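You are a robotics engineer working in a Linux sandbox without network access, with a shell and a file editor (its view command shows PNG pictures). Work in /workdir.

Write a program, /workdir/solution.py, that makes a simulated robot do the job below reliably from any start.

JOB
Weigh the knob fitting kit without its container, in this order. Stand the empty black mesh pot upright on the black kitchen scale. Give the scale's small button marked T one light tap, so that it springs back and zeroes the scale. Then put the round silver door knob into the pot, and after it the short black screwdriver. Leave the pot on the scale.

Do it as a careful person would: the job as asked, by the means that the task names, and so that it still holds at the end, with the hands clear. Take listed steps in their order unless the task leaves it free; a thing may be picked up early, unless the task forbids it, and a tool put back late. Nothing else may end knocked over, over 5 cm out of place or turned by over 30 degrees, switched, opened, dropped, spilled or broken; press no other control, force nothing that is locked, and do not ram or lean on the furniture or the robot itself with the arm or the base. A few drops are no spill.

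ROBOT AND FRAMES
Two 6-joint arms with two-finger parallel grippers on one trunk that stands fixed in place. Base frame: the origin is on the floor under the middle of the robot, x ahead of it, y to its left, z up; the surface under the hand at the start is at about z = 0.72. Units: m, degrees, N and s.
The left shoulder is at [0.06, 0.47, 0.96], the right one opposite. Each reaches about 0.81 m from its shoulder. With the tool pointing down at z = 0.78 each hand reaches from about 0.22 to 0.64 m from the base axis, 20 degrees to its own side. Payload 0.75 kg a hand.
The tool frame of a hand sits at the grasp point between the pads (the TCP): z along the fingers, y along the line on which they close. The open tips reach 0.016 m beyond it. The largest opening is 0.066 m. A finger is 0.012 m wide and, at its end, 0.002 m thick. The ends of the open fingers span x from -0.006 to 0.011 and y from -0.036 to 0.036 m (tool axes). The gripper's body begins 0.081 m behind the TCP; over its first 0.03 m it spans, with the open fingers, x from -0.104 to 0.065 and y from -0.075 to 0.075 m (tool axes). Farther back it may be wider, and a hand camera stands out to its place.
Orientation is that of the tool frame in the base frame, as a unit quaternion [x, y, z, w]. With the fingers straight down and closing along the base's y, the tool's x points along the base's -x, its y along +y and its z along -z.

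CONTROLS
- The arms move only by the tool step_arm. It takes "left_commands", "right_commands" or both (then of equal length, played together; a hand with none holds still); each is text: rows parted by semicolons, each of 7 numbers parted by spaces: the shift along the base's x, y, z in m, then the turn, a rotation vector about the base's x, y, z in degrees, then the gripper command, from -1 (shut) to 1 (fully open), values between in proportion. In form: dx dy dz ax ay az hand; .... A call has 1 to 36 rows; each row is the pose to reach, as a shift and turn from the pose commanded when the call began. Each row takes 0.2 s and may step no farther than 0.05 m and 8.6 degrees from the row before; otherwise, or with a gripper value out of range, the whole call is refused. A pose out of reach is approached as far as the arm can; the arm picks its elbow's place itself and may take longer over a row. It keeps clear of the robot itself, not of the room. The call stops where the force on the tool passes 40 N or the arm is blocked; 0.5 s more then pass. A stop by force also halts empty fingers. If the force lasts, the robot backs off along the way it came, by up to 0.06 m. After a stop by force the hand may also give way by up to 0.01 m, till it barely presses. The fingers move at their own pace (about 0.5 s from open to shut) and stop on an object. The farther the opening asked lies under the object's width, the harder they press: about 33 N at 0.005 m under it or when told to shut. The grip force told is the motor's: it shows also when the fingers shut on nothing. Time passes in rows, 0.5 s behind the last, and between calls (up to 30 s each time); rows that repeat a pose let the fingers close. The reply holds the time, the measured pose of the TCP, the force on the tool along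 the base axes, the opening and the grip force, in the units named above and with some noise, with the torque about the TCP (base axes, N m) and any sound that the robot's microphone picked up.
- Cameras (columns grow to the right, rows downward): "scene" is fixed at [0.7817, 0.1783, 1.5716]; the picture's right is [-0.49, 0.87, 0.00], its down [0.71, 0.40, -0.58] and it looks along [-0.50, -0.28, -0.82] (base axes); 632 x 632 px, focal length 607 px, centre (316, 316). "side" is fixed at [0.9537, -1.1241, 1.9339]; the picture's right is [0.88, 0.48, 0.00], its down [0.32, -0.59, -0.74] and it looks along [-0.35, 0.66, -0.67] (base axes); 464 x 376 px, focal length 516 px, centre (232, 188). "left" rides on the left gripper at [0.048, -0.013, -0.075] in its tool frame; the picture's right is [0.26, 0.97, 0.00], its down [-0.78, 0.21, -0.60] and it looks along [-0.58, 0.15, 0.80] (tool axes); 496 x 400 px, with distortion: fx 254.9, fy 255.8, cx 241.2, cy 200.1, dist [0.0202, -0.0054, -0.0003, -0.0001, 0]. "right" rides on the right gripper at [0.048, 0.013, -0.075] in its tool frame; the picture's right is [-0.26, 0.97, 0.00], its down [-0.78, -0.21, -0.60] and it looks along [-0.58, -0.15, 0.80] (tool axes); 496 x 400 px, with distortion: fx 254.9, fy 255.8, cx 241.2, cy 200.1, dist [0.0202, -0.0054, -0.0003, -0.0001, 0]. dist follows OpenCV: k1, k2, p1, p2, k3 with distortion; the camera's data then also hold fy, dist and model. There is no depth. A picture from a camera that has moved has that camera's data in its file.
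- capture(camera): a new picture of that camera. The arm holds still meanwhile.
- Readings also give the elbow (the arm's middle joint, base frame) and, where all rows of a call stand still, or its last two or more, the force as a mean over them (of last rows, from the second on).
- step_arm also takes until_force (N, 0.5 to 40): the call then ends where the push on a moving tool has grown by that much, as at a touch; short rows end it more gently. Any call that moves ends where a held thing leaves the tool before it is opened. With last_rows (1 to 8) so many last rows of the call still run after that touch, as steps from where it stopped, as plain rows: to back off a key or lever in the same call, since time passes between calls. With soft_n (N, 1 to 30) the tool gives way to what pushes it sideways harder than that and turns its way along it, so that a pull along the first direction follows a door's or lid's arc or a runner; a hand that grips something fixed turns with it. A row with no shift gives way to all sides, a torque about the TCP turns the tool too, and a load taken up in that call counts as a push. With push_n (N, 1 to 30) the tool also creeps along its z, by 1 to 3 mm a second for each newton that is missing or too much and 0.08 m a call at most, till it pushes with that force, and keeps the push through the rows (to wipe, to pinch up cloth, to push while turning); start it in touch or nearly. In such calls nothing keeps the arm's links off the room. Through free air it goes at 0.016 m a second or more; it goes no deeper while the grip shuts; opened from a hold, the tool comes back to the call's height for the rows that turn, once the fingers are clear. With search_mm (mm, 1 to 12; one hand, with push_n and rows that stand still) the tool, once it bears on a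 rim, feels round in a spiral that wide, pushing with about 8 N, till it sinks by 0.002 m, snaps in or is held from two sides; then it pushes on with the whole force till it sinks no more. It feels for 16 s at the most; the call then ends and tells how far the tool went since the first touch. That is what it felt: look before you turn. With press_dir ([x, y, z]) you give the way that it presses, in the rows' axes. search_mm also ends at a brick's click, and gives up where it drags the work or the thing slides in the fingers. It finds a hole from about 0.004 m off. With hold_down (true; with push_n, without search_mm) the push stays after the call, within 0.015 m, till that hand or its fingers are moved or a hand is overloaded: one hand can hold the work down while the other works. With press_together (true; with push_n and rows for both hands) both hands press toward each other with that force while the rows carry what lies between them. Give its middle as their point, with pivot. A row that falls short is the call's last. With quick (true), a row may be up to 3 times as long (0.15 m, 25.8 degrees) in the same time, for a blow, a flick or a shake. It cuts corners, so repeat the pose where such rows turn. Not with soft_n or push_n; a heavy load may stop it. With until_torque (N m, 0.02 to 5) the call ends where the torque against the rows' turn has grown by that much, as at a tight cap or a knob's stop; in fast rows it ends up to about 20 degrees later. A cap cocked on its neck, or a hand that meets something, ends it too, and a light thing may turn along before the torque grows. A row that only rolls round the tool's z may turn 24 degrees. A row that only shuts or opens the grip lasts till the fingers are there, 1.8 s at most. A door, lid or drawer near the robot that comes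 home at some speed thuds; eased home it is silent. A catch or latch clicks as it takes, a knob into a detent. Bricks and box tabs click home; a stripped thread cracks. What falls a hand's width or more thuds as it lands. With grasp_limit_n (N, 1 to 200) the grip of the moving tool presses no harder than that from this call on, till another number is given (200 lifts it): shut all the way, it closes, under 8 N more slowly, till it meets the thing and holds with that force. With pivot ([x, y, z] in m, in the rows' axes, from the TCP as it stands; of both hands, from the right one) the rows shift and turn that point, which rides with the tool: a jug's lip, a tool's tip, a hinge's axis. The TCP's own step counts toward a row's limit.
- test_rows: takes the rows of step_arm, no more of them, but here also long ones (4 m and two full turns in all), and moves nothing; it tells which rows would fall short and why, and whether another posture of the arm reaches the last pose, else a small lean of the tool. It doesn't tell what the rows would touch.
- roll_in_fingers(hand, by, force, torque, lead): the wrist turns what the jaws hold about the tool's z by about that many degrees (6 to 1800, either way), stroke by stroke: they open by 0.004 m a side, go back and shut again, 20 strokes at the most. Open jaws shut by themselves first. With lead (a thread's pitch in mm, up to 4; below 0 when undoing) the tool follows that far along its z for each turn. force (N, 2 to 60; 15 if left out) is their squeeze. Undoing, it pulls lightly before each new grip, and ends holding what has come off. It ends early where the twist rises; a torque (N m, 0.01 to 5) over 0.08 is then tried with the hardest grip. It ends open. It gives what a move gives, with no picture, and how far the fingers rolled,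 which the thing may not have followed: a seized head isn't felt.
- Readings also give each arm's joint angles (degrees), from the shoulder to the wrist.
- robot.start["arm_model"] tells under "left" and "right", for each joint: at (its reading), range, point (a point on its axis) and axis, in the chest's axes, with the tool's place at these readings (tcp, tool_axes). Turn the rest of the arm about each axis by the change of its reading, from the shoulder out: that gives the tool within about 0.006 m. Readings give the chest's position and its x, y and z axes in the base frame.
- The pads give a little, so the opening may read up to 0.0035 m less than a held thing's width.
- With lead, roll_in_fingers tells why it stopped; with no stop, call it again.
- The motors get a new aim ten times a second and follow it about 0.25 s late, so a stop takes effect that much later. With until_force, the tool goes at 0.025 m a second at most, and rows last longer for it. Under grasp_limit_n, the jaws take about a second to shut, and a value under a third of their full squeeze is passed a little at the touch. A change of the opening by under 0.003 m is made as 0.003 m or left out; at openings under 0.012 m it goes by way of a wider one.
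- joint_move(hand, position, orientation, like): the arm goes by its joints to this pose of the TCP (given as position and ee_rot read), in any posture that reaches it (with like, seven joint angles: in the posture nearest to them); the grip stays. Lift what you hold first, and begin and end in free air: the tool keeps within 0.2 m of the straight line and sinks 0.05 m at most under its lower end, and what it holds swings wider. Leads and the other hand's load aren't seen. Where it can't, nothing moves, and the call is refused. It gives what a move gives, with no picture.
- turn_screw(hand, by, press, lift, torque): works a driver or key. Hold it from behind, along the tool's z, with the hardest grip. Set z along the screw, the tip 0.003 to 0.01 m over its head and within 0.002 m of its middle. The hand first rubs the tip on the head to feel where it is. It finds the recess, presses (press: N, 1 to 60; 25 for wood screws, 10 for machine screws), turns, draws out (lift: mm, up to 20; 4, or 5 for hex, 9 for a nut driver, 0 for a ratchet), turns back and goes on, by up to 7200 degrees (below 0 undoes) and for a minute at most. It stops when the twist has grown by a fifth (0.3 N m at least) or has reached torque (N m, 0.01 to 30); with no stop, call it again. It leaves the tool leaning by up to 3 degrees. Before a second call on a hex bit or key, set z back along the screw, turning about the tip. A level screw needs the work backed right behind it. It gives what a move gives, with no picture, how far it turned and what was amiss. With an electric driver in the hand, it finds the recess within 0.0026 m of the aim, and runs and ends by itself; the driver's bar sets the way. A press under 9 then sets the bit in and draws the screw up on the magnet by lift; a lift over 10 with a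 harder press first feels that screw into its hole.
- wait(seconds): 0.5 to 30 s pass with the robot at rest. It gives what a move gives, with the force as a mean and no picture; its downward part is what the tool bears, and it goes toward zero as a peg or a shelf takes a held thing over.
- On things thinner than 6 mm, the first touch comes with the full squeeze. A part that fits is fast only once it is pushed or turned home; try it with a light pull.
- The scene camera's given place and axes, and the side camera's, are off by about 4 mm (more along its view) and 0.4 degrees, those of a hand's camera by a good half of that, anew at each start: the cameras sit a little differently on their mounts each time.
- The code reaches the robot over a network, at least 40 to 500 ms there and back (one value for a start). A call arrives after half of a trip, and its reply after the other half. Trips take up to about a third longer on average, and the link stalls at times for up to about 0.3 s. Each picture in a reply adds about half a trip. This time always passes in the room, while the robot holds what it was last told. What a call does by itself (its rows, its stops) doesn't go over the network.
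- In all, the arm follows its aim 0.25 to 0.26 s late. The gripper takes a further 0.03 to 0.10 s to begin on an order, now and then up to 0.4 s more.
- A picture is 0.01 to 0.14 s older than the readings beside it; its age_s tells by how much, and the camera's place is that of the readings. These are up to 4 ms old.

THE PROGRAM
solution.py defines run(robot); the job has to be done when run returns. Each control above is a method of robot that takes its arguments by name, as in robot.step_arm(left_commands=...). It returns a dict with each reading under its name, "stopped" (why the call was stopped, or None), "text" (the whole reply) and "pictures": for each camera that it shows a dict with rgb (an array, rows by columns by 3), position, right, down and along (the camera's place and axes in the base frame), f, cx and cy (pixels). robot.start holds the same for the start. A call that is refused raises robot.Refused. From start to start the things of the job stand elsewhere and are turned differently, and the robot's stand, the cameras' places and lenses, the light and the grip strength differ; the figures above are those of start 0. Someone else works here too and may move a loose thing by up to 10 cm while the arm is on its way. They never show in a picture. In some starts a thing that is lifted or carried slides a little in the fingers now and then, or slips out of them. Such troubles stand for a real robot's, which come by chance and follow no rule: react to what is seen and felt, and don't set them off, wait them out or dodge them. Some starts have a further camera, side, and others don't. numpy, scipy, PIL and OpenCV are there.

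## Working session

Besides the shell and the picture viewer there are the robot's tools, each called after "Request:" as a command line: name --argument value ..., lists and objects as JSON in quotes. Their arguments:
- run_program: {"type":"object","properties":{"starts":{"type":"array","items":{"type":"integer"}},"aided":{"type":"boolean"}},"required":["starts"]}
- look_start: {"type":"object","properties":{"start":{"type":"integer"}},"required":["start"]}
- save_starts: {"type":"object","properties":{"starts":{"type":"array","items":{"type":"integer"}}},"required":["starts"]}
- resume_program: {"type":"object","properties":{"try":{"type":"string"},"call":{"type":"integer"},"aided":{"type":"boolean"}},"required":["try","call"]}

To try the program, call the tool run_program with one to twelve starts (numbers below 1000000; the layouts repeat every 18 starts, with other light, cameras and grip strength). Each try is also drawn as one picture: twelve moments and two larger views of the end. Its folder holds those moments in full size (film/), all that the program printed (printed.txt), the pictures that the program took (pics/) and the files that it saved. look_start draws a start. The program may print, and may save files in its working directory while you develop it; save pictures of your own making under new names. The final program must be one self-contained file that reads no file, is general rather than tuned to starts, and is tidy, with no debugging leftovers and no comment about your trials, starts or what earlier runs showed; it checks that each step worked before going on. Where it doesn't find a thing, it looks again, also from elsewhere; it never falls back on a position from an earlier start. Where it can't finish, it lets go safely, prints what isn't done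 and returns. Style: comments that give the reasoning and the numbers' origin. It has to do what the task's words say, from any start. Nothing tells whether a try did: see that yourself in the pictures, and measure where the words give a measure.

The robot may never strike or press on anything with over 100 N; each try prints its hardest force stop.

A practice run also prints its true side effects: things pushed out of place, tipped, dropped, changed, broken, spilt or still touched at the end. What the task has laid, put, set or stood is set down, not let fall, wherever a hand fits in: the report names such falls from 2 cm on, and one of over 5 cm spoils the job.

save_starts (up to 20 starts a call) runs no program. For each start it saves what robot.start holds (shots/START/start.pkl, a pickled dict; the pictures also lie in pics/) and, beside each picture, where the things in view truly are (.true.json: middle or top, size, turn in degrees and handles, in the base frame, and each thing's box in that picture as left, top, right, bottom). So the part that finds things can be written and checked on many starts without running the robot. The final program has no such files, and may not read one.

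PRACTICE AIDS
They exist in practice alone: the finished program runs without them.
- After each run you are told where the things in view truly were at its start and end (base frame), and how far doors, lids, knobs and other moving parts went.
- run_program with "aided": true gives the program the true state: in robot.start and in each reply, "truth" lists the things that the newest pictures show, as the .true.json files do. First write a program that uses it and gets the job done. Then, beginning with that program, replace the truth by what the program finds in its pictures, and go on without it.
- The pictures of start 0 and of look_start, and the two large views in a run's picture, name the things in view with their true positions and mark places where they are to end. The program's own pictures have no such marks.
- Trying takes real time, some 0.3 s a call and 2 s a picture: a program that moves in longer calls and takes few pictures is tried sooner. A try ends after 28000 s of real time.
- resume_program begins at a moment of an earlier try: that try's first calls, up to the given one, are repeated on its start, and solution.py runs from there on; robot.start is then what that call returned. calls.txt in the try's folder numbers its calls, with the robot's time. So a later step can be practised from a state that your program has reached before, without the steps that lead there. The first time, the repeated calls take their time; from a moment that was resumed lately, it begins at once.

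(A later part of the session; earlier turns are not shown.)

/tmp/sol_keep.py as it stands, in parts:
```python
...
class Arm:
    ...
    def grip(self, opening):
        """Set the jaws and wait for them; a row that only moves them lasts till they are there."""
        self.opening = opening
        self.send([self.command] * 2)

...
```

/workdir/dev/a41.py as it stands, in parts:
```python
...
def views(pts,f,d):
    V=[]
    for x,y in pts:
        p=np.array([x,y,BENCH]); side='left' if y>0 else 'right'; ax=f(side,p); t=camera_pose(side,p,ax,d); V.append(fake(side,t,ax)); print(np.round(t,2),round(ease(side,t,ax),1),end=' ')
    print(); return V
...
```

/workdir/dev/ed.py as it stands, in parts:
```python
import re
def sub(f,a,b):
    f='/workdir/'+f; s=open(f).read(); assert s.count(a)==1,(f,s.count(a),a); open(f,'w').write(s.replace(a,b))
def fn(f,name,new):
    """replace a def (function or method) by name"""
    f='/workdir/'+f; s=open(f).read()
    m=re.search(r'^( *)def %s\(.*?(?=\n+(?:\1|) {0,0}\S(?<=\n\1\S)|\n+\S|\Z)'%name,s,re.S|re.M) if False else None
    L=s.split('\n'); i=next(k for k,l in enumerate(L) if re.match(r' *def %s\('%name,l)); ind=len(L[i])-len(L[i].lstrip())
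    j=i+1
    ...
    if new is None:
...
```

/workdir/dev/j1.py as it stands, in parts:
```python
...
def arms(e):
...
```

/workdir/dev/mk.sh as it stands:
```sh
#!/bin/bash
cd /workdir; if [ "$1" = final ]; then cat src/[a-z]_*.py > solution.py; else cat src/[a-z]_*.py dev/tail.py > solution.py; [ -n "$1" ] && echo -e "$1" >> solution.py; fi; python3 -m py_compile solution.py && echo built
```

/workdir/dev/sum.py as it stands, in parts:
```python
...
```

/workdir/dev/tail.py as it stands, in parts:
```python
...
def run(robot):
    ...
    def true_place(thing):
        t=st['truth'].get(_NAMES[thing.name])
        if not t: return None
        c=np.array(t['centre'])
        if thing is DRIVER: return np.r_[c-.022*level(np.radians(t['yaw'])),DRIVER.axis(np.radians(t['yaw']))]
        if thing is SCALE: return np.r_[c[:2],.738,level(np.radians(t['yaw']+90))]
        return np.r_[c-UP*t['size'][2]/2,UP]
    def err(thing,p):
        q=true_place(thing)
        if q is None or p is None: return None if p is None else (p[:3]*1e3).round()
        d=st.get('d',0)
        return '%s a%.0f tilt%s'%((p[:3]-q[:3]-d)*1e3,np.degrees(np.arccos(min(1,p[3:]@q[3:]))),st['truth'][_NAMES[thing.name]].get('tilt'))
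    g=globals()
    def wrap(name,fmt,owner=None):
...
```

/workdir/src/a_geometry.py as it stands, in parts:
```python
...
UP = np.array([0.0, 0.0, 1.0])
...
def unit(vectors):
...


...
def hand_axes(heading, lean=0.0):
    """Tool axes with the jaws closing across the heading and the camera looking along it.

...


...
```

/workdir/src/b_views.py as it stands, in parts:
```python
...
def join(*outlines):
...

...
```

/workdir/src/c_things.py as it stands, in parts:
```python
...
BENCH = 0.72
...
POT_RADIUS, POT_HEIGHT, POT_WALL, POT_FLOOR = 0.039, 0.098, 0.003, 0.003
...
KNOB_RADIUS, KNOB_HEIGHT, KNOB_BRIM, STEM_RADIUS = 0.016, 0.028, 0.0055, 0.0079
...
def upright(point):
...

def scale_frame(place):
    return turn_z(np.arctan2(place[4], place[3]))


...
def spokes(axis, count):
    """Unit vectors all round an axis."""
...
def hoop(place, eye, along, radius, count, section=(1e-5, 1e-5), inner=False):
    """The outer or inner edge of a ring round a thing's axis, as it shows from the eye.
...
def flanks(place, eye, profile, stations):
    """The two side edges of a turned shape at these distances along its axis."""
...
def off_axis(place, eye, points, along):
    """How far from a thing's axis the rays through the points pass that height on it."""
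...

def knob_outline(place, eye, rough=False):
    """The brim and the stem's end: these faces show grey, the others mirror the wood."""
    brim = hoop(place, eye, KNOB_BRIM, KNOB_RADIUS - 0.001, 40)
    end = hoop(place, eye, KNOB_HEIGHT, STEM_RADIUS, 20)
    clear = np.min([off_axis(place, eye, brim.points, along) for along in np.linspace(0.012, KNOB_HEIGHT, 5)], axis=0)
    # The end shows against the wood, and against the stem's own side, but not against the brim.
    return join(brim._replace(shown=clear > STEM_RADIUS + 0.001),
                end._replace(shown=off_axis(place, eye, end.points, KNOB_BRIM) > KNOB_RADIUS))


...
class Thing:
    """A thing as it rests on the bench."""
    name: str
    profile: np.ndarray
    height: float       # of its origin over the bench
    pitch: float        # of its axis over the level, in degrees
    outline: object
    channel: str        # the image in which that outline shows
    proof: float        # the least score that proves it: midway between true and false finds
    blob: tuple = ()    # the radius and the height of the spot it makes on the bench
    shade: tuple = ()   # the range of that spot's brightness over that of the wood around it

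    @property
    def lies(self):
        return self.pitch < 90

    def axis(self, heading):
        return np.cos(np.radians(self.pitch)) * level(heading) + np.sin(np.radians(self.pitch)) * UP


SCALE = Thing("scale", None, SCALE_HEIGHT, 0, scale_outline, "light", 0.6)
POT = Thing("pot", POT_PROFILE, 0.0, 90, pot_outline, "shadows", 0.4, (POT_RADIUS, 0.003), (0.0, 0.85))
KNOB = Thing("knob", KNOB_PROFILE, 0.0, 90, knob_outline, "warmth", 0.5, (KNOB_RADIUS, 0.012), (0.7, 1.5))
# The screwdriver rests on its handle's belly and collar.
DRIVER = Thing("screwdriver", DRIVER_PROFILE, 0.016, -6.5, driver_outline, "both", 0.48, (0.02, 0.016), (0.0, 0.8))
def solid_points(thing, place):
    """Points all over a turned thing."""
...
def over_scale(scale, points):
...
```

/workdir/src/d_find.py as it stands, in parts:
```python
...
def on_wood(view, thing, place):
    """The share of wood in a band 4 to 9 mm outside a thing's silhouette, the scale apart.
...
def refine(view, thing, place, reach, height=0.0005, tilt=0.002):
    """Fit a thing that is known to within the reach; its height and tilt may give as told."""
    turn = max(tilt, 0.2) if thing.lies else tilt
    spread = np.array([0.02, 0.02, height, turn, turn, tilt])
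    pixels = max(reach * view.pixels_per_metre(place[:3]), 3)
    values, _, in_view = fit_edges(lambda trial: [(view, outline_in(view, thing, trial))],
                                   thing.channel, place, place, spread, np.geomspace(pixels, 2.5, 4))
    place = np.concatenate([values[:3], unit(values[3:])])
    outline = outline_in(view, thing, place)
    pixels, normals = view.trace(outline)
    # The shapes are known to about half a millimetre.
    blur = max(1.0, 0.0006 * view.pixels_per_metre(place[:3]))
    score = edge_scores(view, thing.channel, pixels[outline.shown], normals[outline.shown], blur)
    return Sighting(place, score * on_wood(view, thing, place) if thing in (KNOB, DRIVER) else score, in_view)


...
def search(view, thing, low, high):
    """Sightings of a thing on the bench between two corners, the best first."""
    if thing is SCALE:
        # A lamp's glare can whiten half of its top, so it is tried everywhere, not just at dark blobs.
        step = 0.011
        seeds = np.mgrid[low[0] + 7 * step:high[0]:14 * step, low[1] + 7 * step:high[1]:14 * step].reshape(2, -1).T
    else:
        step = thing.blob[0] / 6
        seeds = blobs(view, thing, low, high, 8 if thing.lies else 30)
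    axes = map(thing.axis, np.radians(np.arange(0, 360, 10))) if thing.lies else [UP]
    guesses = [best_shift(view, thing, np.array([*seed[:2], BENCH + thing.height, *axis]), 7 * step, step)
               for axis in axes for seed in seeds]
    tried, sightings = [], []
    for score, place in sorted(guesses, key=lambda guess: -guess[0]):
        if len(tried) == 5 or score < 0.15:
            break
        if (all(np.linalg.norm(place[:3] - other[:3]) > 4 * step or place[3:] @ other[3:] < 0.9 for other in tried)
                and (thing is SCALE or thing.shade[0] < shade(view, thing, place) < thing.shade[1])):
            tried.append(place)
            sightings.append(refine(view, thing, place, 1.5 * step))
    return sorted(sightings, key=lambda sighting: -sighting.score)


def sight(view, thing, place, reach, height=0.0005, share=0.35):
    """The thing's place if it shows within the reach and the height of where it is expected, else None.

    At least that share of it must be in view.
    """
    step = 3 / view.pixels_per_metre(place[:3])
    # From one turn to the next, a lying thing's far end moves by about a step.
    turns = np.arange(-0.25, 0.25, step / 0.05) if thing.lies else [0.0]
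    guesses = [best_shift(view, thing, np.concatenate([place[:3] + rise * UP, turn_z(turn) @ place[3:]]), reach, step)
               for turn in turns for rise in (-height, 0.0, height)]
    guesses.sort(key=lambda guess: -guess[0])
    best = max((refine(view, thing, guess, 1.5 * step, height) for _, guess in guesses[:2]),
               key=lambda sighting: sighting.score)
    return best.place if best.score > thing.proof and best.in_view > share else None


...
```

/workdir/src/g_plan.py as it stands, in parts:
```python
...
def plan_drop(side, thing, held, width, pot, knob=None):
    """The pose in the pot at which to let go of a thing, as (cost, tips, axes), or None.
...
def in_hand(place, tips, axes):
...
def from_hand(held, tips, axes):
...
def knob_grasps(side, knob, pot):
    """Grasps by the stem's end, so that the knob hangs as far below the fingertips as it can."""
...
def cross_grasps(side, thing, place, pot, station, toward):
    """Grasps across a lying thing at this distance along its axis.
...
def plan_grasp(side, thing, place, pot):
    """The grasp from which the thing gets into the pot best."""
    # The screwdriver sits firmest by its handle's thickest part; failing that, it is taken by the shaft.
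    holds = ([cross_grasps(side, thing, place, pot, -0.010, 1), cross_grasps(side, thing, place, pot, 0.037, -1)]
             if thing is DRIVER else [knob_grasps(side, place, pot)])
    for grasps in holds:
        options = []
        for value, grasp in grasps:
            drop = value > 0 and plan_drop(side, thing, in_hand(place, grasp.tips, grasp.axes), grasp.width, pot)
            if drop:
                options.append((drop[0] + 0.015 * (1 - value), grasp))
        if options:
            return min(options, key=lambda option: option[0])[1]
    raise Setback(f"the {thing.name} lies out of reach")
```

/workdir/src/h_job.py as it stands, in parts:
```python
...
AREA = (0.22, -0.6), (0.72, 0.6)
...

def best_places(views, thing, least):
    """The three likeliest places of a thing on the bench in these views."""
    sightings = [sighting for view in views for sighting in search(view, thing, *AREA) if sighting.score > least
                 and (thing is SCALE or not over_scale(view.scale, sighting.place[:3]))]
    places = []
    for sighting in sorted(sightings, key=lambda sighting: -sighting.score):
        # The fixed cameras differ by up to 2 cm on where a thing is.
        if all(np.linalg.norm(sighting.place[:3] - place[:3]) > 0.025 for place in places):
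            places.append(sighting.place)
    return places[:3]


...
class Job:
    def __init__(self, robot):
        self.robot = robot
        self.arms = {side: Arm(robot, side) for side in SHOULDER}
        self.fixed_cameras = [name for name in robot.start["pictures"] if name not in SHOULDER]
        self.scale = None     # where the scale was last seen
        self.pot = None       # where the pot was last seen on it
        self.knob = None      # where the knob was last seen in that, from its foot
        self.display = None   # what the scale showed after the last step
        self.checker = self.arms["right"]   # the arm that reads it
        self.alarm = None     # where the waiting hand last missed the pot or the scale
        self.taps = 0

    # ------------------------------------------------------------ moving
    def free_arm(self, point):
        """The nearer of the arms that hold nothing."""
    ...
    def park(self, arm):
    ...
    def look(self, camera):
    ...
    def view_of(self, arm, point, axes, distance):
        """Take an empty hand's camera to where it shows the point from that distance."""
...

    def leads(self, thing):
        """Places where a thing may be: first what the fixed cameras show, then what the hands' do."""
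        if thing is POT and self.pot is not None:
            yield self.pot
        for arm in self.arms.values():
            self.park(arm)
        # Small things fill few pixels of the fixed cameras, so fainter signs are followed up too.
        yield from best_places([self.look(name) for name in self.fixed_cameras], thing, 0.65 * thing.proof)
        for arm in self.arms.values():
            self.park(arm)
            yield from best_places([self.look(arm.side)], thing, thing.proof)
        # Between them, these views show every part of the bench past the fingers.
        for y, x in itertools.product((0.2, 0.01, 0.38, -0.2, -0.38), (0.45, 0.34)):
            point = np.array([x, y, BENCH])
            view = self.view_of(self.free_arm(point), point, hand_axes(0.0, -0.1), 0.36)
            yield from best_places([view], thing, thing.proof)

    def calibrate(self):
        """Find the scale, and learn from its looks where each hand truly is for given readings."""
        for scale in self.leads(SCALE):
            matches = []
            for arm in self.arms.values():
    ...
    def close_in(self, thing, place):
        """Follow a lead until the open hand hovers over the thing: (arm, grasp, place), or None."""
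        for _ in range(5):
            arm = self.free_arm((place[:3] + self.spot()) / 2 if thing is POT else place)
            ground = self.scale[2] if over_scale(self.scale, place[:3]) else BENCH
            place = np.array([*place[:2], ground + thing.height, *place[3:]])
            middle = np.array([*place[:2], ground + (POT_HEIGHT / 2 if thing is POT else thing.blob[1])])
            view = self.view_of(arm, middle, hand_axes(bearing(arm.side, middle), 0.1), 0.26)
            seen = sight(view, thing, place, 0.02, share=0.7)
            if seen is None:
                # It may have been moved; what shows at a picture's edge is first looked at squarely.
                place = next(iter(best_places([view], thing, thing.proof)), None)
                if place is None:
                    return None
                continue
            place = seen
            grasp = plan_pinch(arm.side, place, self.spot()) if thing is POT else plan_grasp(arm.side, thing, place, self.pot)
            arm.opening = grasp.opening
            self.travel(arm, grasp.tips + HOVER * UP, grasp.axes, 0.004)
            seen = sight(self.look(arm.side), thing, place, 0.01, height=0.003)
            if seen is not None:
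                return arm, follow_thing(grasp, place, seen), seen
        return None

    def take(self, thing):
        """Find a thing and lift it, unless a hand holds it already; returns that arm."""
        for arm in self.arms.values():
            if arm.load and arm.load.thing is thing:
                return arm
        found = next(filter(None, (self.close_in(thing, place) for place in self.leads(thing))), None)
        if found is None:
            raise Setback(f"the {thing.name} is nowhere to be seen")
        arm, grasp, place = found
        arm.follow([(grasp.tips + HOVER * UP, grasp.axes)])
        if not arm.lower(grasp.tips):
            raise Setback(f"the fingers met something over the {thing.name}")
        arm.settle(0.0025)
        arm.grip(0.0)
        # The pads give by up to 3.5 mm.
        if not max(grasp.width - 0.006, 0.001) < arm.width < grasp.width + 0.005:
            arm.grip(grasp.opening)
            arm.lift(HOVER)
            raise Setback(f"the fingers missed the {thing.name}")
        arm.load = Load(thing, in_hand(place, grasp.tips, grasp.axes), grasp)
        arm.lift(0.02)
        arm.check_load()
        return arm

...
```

View /workdir/dev/v.png

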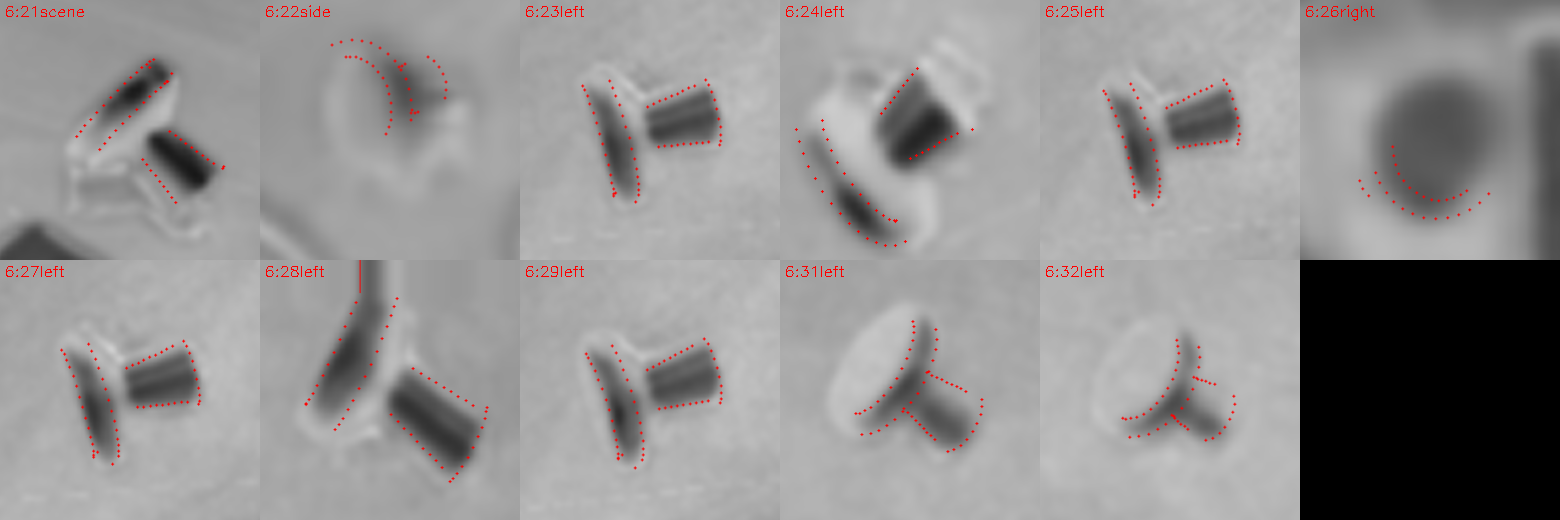

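```bash
cd /workdir && cat > /tmp/e4.py <<'E'
import sys; sys.path.insert(0,'/workdir/dev')
from ed import *
C,D,G,H='src/c_things.py','src/d_find.py','src/g_plan.py','src/h_job.py'
sub(C,'''def scale_frame(place):''','''def lies(place):
    return place[5] < 0.5


def scale_frame(place):''')
sub(C,'''def knob_outline(place, eye, rough=False):
    """The brim and the stem's end: these faces show grey, the others mirror the wood."""
''','''def fallen_knob_outline(place, eye):
    """The upper side of the stem and of the head's edge."""
    axis = unit(place[3:])
    stem = flanks(place, eye, np.array([(0.012, 0.0043), (KNOB_HEIGHT, 0.0067)]), np.r_[0.014:0.027:0.0015])
    clear = (off_axis(place, eye, stem.points, 0.003) > KNOB_RADIUS) | ((eye - place[:3]) @ axis > 0.003)
    end = hoop(place, eye, KNOB_HEIGHT, STEM_RADIUS, 24)
    # A face mirrors the room, not the wood, if it is turned about midway between the eye and the sky.
    upper = spokes(axis, 36) @ unit(UP + unit(eye - place[:3])) > 0.35
    return join(stem._replace(shown=stem.shown & clear),
                end._replace(shown=(end.rising @ axis > 0.4) & (spokes(axis, 24)[:, 2] > 0)),
                *(hoop(place, eye, 0.003, 0.0135, 36, (0.002, 0.003), inner)._replace(shown=upper) for inner in (False, True)))


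def knob_outline(place, eye, rough=False):
    """The brim and the stem's end: the faces that look up show grey, the others mirror the wood."""
    if lies(place):
        return fallen_knob_outline(place, eye)
''')
sub(C,'''    @property
    def lies(self):
        return self.pitch < 90

''','')
sub(C,'''# The screwdriver rests on''','''# On its side, the knob rests on its head's edge and its stem's end.
FALLEN_KNOB = dataclasses.replace(KNOB, height=0.0163, pitch=-19, blob=(0.02, 0.012), shade=(0.6, 1.5))
# The screwdriver rests on''')
sub(D,'turn = max(tilt, 0.2) if thing.lies else tilt','turn = max(tilt, 0.2) if lies(place) else tilt')
sub(D,'score * on_wood(view, thing, place) if thing in (KNOB, DRIVER) else score','score if thing in (SCALE, POT) else score * on_wood(view, thing, place)')
sub(D,'''    if thing is SCALE:
        # A lamp''','''    axes = [thing.axis(heading) for heading in np.radians(np.arange(0, 360, 10))] if thing.pitch < 90 else [UP]
    if thing is SCALE:
        # A lamp''')
sub(D,'''8 if thing.lies else 30)
    axes = map(thing.axis, np.radians(np.arange(0, 360, 10))) if thing.lies else [UP]
''','''8 if len(axes) > 1 else 30)
''')
sub(D,'step / 0.05) if thing.lies else','step / 0.05) if lies(place) else')
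sub(G,'''    # The screwdriver sits firmest by its handle's thickest part; failing that, it is taken by the shaft.
    holds = ([cross_grasps(side, thing, place, pot, -0.010, 1), cross_grasps(side, thing, place, pot, 0.037, -1)]
             if thing is DRIVER else [knob_grasps(side, place, pot)])
''','''    if thing is DRIVER:
        # It sits firmest by its handle's thickest part; failing that, it is taken by the shaft.
        holds = [cross_grasps(side, thing, place, pot, -0.010, 1), cross_grasps(side, thing, place, pot, 0.037, -1)]
    elif lies(place):
        # Its head overhangs the stem, so it is taken across the head.
        holds = [cross_grasps(side, thing, place, pot, 0.0035, 1)]
    else:
        holds = [knob_grasps(side, place, pot)]
''')
fn(H,'best_places','''
def best_places(views, thing, least, dropped_at=None):
    """The three likeliest places of a thing on the bench in these views."""
    searches = [(thing, *AREA)]
    if thing is KNOB and dropped_at is not None:
        # On its side it rolls in a circle 9 cm across, and is too plain to be told from other things elsewhere.
        searches.append((FALLEN_KNOB, dropped_at[:2] - 0.12, dropped_at[:2] + 0.12))
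    sightings = [sighting for view in views for terms in searches for sighting in search(view, *terms)
                 if sighting.score > least and (thing is SCALE or not over_scale(view.scale, sighting.place[:3]))]
    places = []
    for sighting in sorted(sightings, key=lambda sighting: -sighting.score):
        # The fixed cameras differ by up to 2 cm on where a thing is.
        if all(np.linalg.norm(sighting.place[:3] - place[:3]) > 0.025 for place in places):
            places.append(sighting.place)
    return places[:3]
''')
fn(H,'leads','''
    def leads(self, thing):
        """Places where a thing may be: first what the fixed cameras show, then what the hands' do."""
        if thing is POT and self.pot is not None:
            yield self.pot
        for arm in self.arms.values():
            self.park(arm)
        gripped = self.gripped.get(thing)
        # Small things fill few pixels of the fixed cameras, so fainter signs are followed up too.
        yield from best_places([self.look(name) for name in self.fixed_cameras], thing, 0.65 * thing.proof, gripped)
        if gripped is not None:
            yield gripped
        for arm in self.arms.values():
            self.park(arm)
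            yield from best_places([self.look(arm.side)], thing, thing.proof, gripped)
        # Between them, these views show every part of the bench past the fingers.
        for y, x in itertools.product((0.2, 0.01, 0.38, -0.2, -0.38), (0.45, 0.34)):
            point = np.array([x, y, BENCH])
            view = self.view_of(self.free_arm(point), point, hand_axes(0.0, -0.1), 0.36)
            yield from best_places([view], thing, thing.proof, gripped)
''')
sub(H,'''        self.taps = 0
''','''        self.gripped = {}     # where each thing was last gripped, and so may have fallen
        self.taps = 0
''')
sub(H,'''            ground = self.scale[2] if over_scale(self.scale, place[:3]) else BENCH
            place = np.array([*place[:2], ground + thing.height, *place[3:]])
            middle = np.array([*place[:2], ground + (POT_HEIGHT / 2 if thing is POT else thing.blob[1])])
''','''            middle = place[:3] + (POT_HEIGHT / 2 * UP if thing is POT else 0)
''')
sub(H,'place = next(iter(best_places([view], thing, thing.proof)), None)\n                if place','place = next(iter(best_places([view], thing, thing.proof, self.gripped.get(thing))), None)\n                if place')
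sub(H,'''        arm.grip(0.0)
        # The pads''','''        self.gripped[thing] = place
        arm.grip(0.0)
        # The pads''')
E
python3 /tmp/e4.py; grep -n "\.lies" src/* dev/tail.py; cat > dev/p3.py <<'E'
exec(open('/workdir/dev/base.py').read())
pot=upright(np.array([.46,-.035,.738]))
for xy in ((.33,.22),(.38,.13),(.5,.2),(.55,.27),(.52,.08)):
    o=str(xy)
    for h in range(0,360,30):
        p=np.r_[xy,BENCH+.0163,FALLEN_KNOB.axis(np.radians(h))]
        try:
            g=plan_grasp('left',KNOB,p,pot); held=in_hand(p,g.tips,g.axes); d=plan_drop('left',KNOB,held,g.width,pot)
            o+=' %2.0f/%2.0f'%(np.degrees(np.arccos(-g.axes[2,2])),1e3*(solid_points(KNOB,from_hand(held,*d[1:]))[:,2].min()-.741))
        except Setback: o+='  --- '
    print(o)
E
OMP_NUM_THREADS=1 python3 dev/p3.py
```

```text
(0.33, 0.22) 17/60 24/61  8/62  8/62  8/62  8/62  8/62  8/62  8/62 17/63  0/66  0/66
(0.38, 0.13) 24/61 24/61  8/62  8/64  8/62  8/64  8/62  8/62  8/62 16/64  8/65 19/58
(0.5, 0.2) 16/64 24/61  8/62  8/62  8/62  8/62  8/62  8/62  8/62 16/64 16/64  8/65
(0.55, 0.27) 16/64 24/61 17/60  8/62  8/62  0/64  8/62  8/62  8/62  8/62 16/64 16/64
(0.52, 0.08) 19/58 19/60 23/59 11/64  ---  14/62 17/59 17/59 14/59 17/60 17/63 25/63
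```

```bash
cd /workdir && dev/mk.sh "FAULT={'knob':((.10,.12),(0,.1),(45,55))}\nTRIES=3"
```

```text
built
```

Request:
run_program --starts '[1,4,6,9,1018,1033]' --aided true

```text
start 1: the program ran to its end; ended at 328 s after 155 calls; force stops 0; side effects: none; picture: runs/023_start1/film.png
truly, at the start (base frame, m): pen pot middle [0.447, -0.16, 0.769], turned 10.0 degrees; kitchen scale pan top [0.468, 0.0, 0.738], turned -90.0 degrees; kitchen scale tare button middle [0.364, -0.055, 0.739], slid to -0.0 (shut 0.0, open 0.002); spare door knob middle [0.358, 0.274, 0.734], turned -78.0 degrees; stubby screwdriver middle [0.496, 0.202, 0.736], turned 42.0 degrees; kitchen scale middle [0.45, 0.0, 0.729], turned -90.0 degrees
truly, at the end (base frame, m): pen pot middle [0.469, -0.001, 0.787], turned -24.0 degrees; kitchen scale pan top [0.468, 0.0, 0.738], turned -90.0 degrees; kitchen scale tare button middle [0.364, -0.055, 0.739], slid to -0.0 (shut 0.0, open 0.002); spare door knob middle [0.459, -0.013, 0.756], turned -16.0 degrees; stubby screwdriver middle [0.469, -0.004, 0.788], turned 86.0 degrees; screwdriver battery middle [0.671, 0.41, 0.741], turned 8.0 degrees; cordless screwdriver middle [0.661, 0.486, 0.741], turned 8.0 degrees; left door release clip middle [0.772, -0.515, 0.812], turned to -0.0 degrees (shut 0.0, open 16.0)
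truly, parts that move: kitchen scale tare button slides from 0 (shut) to 2 (open) mm: -0 at the start, -0 to -0 on the way, -0 at the end; screwdriver bit holder turns from 0 (shut) to 360 (open) degrees: 0 at the start, 0 to 0 on the way, 0 at the end; left door release clip turns from 0 (shut) to 16 (open) degrees: -0 at the start, -0 to -0 on the way, -0 at the end; screwdriver reverse button slides from 0 (shut) to 3 (open) mm: -0 at the start, -0 to -0 on the way, -0 at the end; screwdriver forward button slides from 0 (shut) to 3 (open) mm: -0 at the start, -0 to -0 on the way, -0 at the end

start 4: the program ran to its end; ended at 376 s after 166 calls; force stops 0; side effects: none; picture: runs/023_start4/film.png
truly, at the start (base frame, m): pen pot middle [0.549, -0.177, 0.769], turned -118.0 degrees; kitchen scale pan top [0.518, 0.0, 0.738], turned -90.0 degrees; kitchen scale tare button middle [0.414, -0.055, 0.739], slid to -0.0 (shut 0.0, open 0.002); spare door knob middle [0.496, 0.216, 0.734], turned 30.0 degrees; stubby screwdriver middle [0.572, 0.288, 0.736], turned -178.0 degrees; kitchen scale middle [0.5, 0.0, 0.729], turned -90.0 degrees
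truly, at the end (base frame, m): pen pot middle [0.512, 0.012, 0.787], turned -144.0 degrees; kitchen scale pan top [0.518, 0.0, 0.738], turned -90.0 degrees; kitchen scale tare button middle [0.414, -0.055, 0.739], slid to -0.0 (shut 0.0, open 0.002); spare door knob middle [0.504, 0.028, 0.756], turned -131.0 degrees; stubby screwdriver middle [0.505, 0.012, 0.781], turned -176.0 degrees; screwdriver reverse button middle [0.707, 0.509, 0.763], slid to -0.0 (shut 0.0, open 0.003); screwdriver battery middle [0.721, 0.41, 0.741], turned 8.0 degrees; screwdriver forward button middle [0.704, 0.53, 0.763], slid to -0.0 (shut 0.0, open 0.003); cordless screwdriver middle [0.71, 0.486, 0.741], turned 8.0 degrees; screwdriver bit holder middle [0.697, 0.58, 0.741], turned to 0.0 degrees (shut 0.0, open 360.0)
truly, parts that move: kitchen scale tare button slides from 0 (shut) to 2 (open) mm: -0 at the start, -0 to -0 on the way, -0 at the end; screwdriver reverse button slides from 0 (shut) to 3 (open) mm: -0 at the start, -0 to -0 on the way, -0 at the end; screwdriver forward button slides from 0 (shut) to 3 (open) mm: -0 at the start, -0 to -0 on the way, -0 at the end; screwdriver bit holder turns from 0 (shut) to 360 (open) degrees: 0 at the start, 0 to 0 on the way, 0 at the end; left door release clip turns from 0 (shut) to 16 (open) degrees: -0 at the start, -0 to -0 on the way, -0 at the end

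start 6: the program ran to its end; ended at 292 s after 146 calls; force stops 0; side effects: none; picture: runs/023_start6/film.png
truly, at the start (base frame, m): pen pot middle [0.435, -0.363, 0.769], turned -102.0 degrees; kitchen scale pan top [0.418, -0.05, 0.738], turned -90.0 degrees; kitchen scale tare button middle [0.314, -0.105, 0.739], slid to -0.0 (shut 0.0, open 0.002); spare door knob middle [0.375, 0.152, 0.734], turned -43.0 degrees; stubby screwdriver middle [0.439, 0.142, 0.736], turned 77.0 degrees; kitchen scale middle [0.4, -0.05, 0.729], turned -90.0 degrees
truly, at the end (base frame, m): pen pot middle [0.422, -0.056, 0.787], turned -83.0 degrees; kitchen scale pan top [0.418, -0.05, 0.738], turned -90.0 degrees; kitchen scale tare button middle [0.314, -0.105, 0.739], slid to -0.0 (shut 0.0, open 0.002); spare door knob middle [0.434, -0.072, 0.756], turned -52.0 degrees; stubby screwdriver middle [0.425, -0.056, 0.788], turned 172.0 degrees; cordless screwdriver middle [0.611, 0.436, 0.741], turned 8.0 degrees; screwdriver battery middle [0.621, 0.36, 0.741], turned 8.0 degrees; left door release clip middle [0.722, -0.565, 0.812], turned to -0.0 degrees (shut 0.0, open 16.0); padded batten middle [0.7, -0.265, 0.743], turned -89.0 degrees; kitchen scale middle [0.4, -0.05, 0.729], turned -90.0 degrees; left door panel middle [0.696, -0.175, 0.78], turned 1.0 degrees
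truly, parts that move: kitchen scale tare button slides from 0 (shut) to 2 (open) mm: -0 at the start, -0 to -0 on the way, -0 at the end; left door release clip turns from 0 (shut) to 16 (open) degrees: -0 at the start, -0 to -0 on the way, -0 at the end; screwdriver reverse button slides from 0 (shut) to 3 (open) mm: -0 at the start, -0 to -0 on the way, -0 at the end; screwdriver forward button slides from 0 (shut) to 3 (open) mm: -0 at the start, -0 to -0 on the way, -0 at the end; screwdriver bit holder turns from 0 (shut) to 360 (open) degrees: 0 at the start, 0 to 0 on the way, 0 at the end

start 9: the program ran to its end; ended at 362 s after 190 calls; force stops 0; side effects: none; picture: runs/023_start9/film.png
truly, at the start (base frame, m): pen pot middle [0.418, -0.283, 0.769], turned -35.0 degrees; kitchen scale pan top [0.468, -0.1, 0.738], turned -90.0 degrees; kitchen scale tare button middle [0.364, -0.155, 0.739], slid to -0.0 (shut 0.0, open 0.002); spare door knob middle [0.523, 0.058, 0.734], turned -23.0 degrees; stubby screwdriver middle [0.479, 0.213, 0.736], turned -133.0 degrees; kitchen scale middle [0.45, -0.1, 0.729], turned -90.0 degrees
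truly, at the end (base frame, m): pen pot middle [0.461, -0.085, 0.787], turned -86.0 degrees; kitchen scale pan top [0.468, -0.1, 0.738], turned -90.0 degrees; kitchen scale tare button middle [0.364, -0.155, 0.739], slid to -0.0 (shut 0.0, open 0.002); spare door knob middle [0.466, -0.099, 0.756], turned -64.0 degrees; stubby screwdriver middle [0.456, -0.081, 0.781], turned 159.0 degrees; screwdriver reverse button middle [0.657, 0.408, 0.763], slid to -0.0 (shut 0.0, open 0.003); cordless screwdriver middle [0.661, 0.386, 0.741], turned 8.0 degrees; screwdriver bit holder middle [0.647, 0.48, 0.741], turned to 0.0 degrees (shut 0.0, open 360.0); screwdriver battery middle [0.671, 0.31, 0.741], turned 8.0 degrees; kitchen scale middle [0.45, -0.1, 0.729], turned -90.0 degrees; sponge middle [0.45, 0.74, 0.736]
truly, parts that move: kitchen scale tare button slides from 0 (shut) to 2 (open) mm: -0 at the start, -0 to -0 on the way, -0 at the end; screwdriver forward button slides from 0 (shut) to 3 (open) mm: -0 at the start, -0 to -0 on the way, -0 at the end; screwdriver reverse button slides from 0 (shut) to 3 (open) mm: -0 at the start, -0 to -0 on the way, -0 at the end; screwdriver bit holder turns from 0 (shut) to 360 (open) degrees: 0 at the start, 0 to 0 on the way, 0 at the end; left door release clip turns from 0 (shut) to 16 (open) degrees: -0 at the start, -0 to -0 on the way, -0 at the end

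start 1018: the program ran to its end; ended at 327 s after 155 calls; force stops 0; side effects: none; picture: runs/023_start1018/film.png
truly, at the start (base frame, m): pen pot middle [0.487, -0.345, 0.769], turned 76.0 degrees; kitchen scale pan top [0.468, -0.05, 0.738], turned -90.0 degrees; kitchen scale tare button middle [0.364, -0.105, 0.739], slid to -0.0 (shut 0.0, open 0.002); spare door knob middle [0.346, 0.167, 0.734], turned -121.0 degrees; stubby screwdriver middle [0.495, 0.099, 0.736], turned 42.0 degrees; kitchen scale middle [0.45, -0.05, 0.729], turned -90.0 degrees
truly, at the end (base frame, m): pen pot middle [0.455, -0.032, 0.787], turned 49.0 degrees; kitchen scale pan top [0.468, -0.05, 0.738], turned -90.0 degrees; kitchen scale tare button middle [0.364, -0.105, 0.739], slid to -0.0 (shut 0.0, open 0.002); spare door knob middle [0.447, -0.014, 0.754], turned -161.0 degrees; stubby screwdriver middle [0.449, -0.032, 0.781], turned 177.0 degrees; cordless screwdriver middle [0.661, 0.436, 0.741], turned 8.0 degrees; screwdriver battery middle [0.671, 0.36, 0.741], turned 8.0 degrees; kitchen scale middle [0.45, -0.05, 0.729], turned -90.0 degrees
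truly, parts that move: kitchen scale tare button slides from 0 (shut) to 2 (open) mm: -0 at the start, -0 to -0 on the way, -0 at the end; screwdriver forward button slides from 0 (shut) to 3 (open) mm: -0 at the start, -0 to -0 on the way, -0 at the end; screwdriver reverse button slides from 0 (shut) to 3 (open) mm: -0 at the start, -0 to -0 on the way, -0 at the end; screwdriver bit holder turns from 0 (shut) to 360 (open) degrees: 0 at the start, 0 to 0 on the way, 0 at the end; left door release clip turns from 0 (shut) to 16 (open) degrees: -0 at the start, -0 to -0 on the way, -0 at the end

start 1033: the program ran to its end; ended at 348 s after 159 calls; force stops 0; side effects: none; picture: runs/023_start1033/film.png
truly, at the start (base frame, m): pen pot middle [0.367, -0.243, 0.769], turned -23.0 degrees; kitchen scale pan top [0.418, -0.05, 0.738], turned -90.0 degrees; kitchen scale tare button middle [0.314, -0.105, 0.739], slid to -0.0 (shut 0.0, open 0.002); spare door knob middle [0.315, 0.226, 0.734], turned 78.0 degrees; stubby screwdriver middle [0.442, 0.267, 0.736], turned 166.0 degrees; kitchen scale middle [0.4, -0.05, 0.729], turned -90.0 degrees
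truly, at the end (base frame, m): pen pot middle [0.422, -0.052, 0.787], turned -40.0 degrees; kitchen scale pan top [0.418, -0.05, 0.738], turned -90.0 degrees; kitchen scale tare button middle [0.314, -0.105, 0.739], slid to -0.0 (shut 0.0, open 0.002); spare door knob middle [0.427, -0.043, 0.754], turned 122.0 degrees; stubby screwdriver middle [0.418, -0.044, 0.781], turned 73.0 degrees; cordless screwdriver middle [0.611, 0.436, 0.741], turned 8.0 degrees; screwdriver battery middle [0.621, 0.36, 0.741], turned 8.0 degrees; left door release clip middle [0.722, -0.565, 0.812], turned to -0.0 degrees (shut 0.0, open 16.0); padded batten middle [0.7, -0.265, 0.743], turned -89.0 degrees; kitchen scale middle [0.4, -0.05, 0.729], turned -90.0 degrees; left door panel middle [0.696, -0.175, 0.78], turned 1.0 degrees
truly, parts that move: kitchen scale tare button slides from 0 (shut) to 2 (open) mm: -0 at the start, -0 to -0 on the way, -0 at the end; left door release clip turns from 0 (shut) to 16 (open) degrees: -0 at the start, -0 to -0 on the way, -0 at the end; screwdriver reverse button slides from 0 (shut) to 3 (open) mm: -0 at the start, -0 to -0 on the way, -0 at the end; screwdriver forward button slides from 0 (shut) to 3 (open) mm: -0 at the start, -0 to -0 on the way, -0 at the end; screwdriver bit holder turns from 0 (shut) to 360 (open) degrees: 0 at the start, 0 to 0 on the way, 0 at the end
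```

```bash
cd /workdir && for d in runs/023_*; do echo "== $d"; sed -n '/FAULT/,/knob_in_pot \[/p' $d/o.txt | grep "knob\|SETBACK\|grip 0.0\|STALL\|SOUND" | grep -v "in_pot none\|FAULT" | cut -c11-105 | sed 's/^ *//' ; done; python3 dev/sum.py '023_start9' | cut -c1-150
```

```text
== runs/023_start1
SOUND put_in thud
grip 0.0 -> 0.0 miss [ 2.1 -1.   2.3] 
SETBACK the knob slipped out of the hand
search knob s1.00 [-1.3 -9.8 -0.1] a0 tilt0 | s0.21 [  26.  -332.4   -0.1] a0 tilt0 | s0.15
search knob s0.45 [-1.4  4.1 16.2] a110 tilt0 | s0.40 [ 5.5  8.3 16.2] a108 tilt0 | s0.36 [
search knob s0.52 [-1.9 -8.1 -0.1] a0 tilt0 | s0.25 [264.1 193.4  -0.1] a0 tilt0 | s0.19 [2
search knob s0.48 [ 10.3 -28.6  16.2] a109 tilt0 | s0.42 [19.6  7.6 16.2] a109 tilt0 | s0.3
sight knob s0.94 v1.00 [-1.2 -0.6 -0.6] a0 tilt0 [close_in] 
sight knob s0.92 v1.00 [-1.2  1.2  1.4] a0 tilt0 [close_in] 
grip 0.0 -> 14.1 miss [ 1.6 -0.8 -0. ] 
plan_drop tip-knob None lean 18 fall 40 
knob_in_pot [-11. -13.   3.] 
== runs/023_start1018
SOUND put_in thud
grip 0.0 -> 0.0 miss [-0.6  1.4 -1.7] 
SETBACK the knob slipped out of the hand
search knob s0.92 [-12.7  -5.3  -0. ] a0 tilt0 | s0.21 [227.6  60.7  -0. ] a0 tilt0 | s0.21
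search knob s0.51 [-16.7  13.2  16.3] a109 tilt0 | s0.46 [-0.6  3.9 16.3] a110 tilt0 | s0.4
search knob s0.92 [-4.2 -5.4 -0. ] a0 tilt0 | s0.22 [ -56.6 -374.    -0. ] a0 tilt0 | s0.19
search knob s0.46 [-10.2 -21.6  16.3] a109 tilt0 | s0.45 [ -2.3 -28.2  16.3] a109 tilt0 | s
sight knob s0.94 v1.00 [-1.6 -0.3 -0.5] a0 tilt0 [close_in] 
sight knob s0.87 v1.00 [-0.5  0.9  1.1] a0 tilt0 [close_in] 
grip 0.0 -> 14.1 miss [-0.9  0.8 -1.1] 
plan_drop tip-knob None lean 24 fall 43 
knob_in_pot [-9.  7.  3.] 
== runs/023_start1033
SOUND put_in thud
grip 0.0 -> 0.0 miss [ 1.1  0.4 -1.1] 
SETBACK the knob slipped out of the hand
search knob  
search knob s0.67 [-19.3   7.7  18.3] a108 tilt109 | s0.57 [-27.2  -0.7  18.3] a109 tilt109
search knob s0.24 [-130.5  163.6    2. ] a0 tilt109 | s0.16 [ 204.3 -639.3    2. ] a0 tilt1
search knob s0.18 [-140.8  186.6   18.3] a109 tilt109 | s0.14 [-156.5  177.7   18.3] a108 t
sight knob s0.76 v1.00 [-5.8 10.7 17.8] a110 tilt109 [close_in] 
sight knob s0.85 v1.00 [-4.4  7.  14.1] a111 tilt109 [close_in] (0.5s)
grip 0.0 -> 28.8 miss [ 1.3  0.8 -0.5] 
plan_drop tip-knob None lean 27 fall 58 
knob_in_pot [  1. -13.   3.] 
== runs/023_start4
SOUND put_in thud
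grip 0.0 -> 0.0 miss [ 0.5 -1.  -0.3] 
SETBACK the knob slipped out of the hand
search knob s0.47 [-16.7   0.7   2. ] a0 tilt109 | s0.25 [ 146.5 -587.2    2. ] a0 tilt109 
search knob s0.86 [ -4.1 -11.8  18.3] a110 tilt109 | s0.85 [ -4.8 -12.3  18.2] a111 tilt109
search knob s0.24 [195.2 336.2   2. ] a0 tilt109 | s0.12 [-11.5  14.    2. ] a0 tilt109 | s
search knob s0.57 [67.4 66.6 18.3] a110 tilt109 | s0.51 [71.2 67.6 18.3] a109 tilt109 | s0.
sight knob s0.87 v1.00 [  2.  -12.1  17.7] a111 tilt109 [close_in] (0.5s)
sight knob s0.77 v1.00 [  4.  -11.8  17.3] a111 tilt109 [close_in] (0.6s)
grip 0.0 -> 29.4 miss [-0.1 -0.8 -1. ] 
plan_drop tip-knob None lean 33 fall 62 
knob_in_pot [-7. 15.  3.] 
== runs/023_start6
== runs/023_start9
SOUND put_in thud
grip 0.0 -> 0.0 miss [-0.7 -0.4  0.1] 
SETBACK the knob slipped out of the hand
search knob s0.89 [ 6.5 -6.4 -0. ] a0 tilt0 | s0.06 [122.6 108.   -0. ] a0 tilt0 | s0.04 [ 
search knob s0.48 [17.2 -1.  16.3] a108 tilt0 | s0.42 [-1.2  2.5 16.3] a110 tilt0 | s0.38 [
search knob s0.91 [-0.8 -3.  -0. ] a0 tilt0 | s0.34 [-225.5 -297.8   -0. ] a0 tilt0 | s0.32
search knob s0.45 [ 17.4 -10.9  16.3] a109 tilt0 | s0.44 [ 18.9 -17.3  16.3] a108 tilt0 | s
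sight knob s0.88 v1.00 [ 1.6 -0.7 -0.5] a0 tilt0 [close_in] 
sight knob s0.84 v1.00 [ 1.9 -1.2 -0.1] a0 tilt0 [close_in] 
grip 0.0 -> 13.9 miss [ 1.   1.  -0.1] 
plan_drop tip-knob None lean 42 fall 55 
knob_in_pot [  3. -15.   3.] 
== 023_start9 calls 190 clicks 1 
     58 104.4 sight NONE pot s0.29 v1.00 [12.2 -0.2 0.2] a0 tilt0 [undisturbed] 
     59 106.6 SETBACK the pot has been moved
    125 246.1 SOUND put_in thud
    126 247.2 SETBACK the knob slipped out of the hand
    min pot/clos 0.55 sca/undi 0.82 sca/insp 0.92 pot/insp 0.57 pot/undi 0.57 kno/clos 0.84 scr/clos 0.78
```

```bash
cd /workdir && grep "SETBACK\|FAULT\|STOPPED" runs/023_start6/o.txt | cut -c1-150; dev/mk.sh "FAULT={'pot':((.024,.026),(0.15,.8),(0,0)),'screwdriver':((.06,.11),(0,.1),(0,10))}\nTRIES=3"
```

```text
 80 163.1 STOPPED put_in stopped in row 6 (left hand): the held thing left the tool; the commanded pose is now the measured one
 80 163.1 SETBACK the left arm stopped in row 6 (left hand): the held thing left the tool; the commanded pose is now the measured one
built
```

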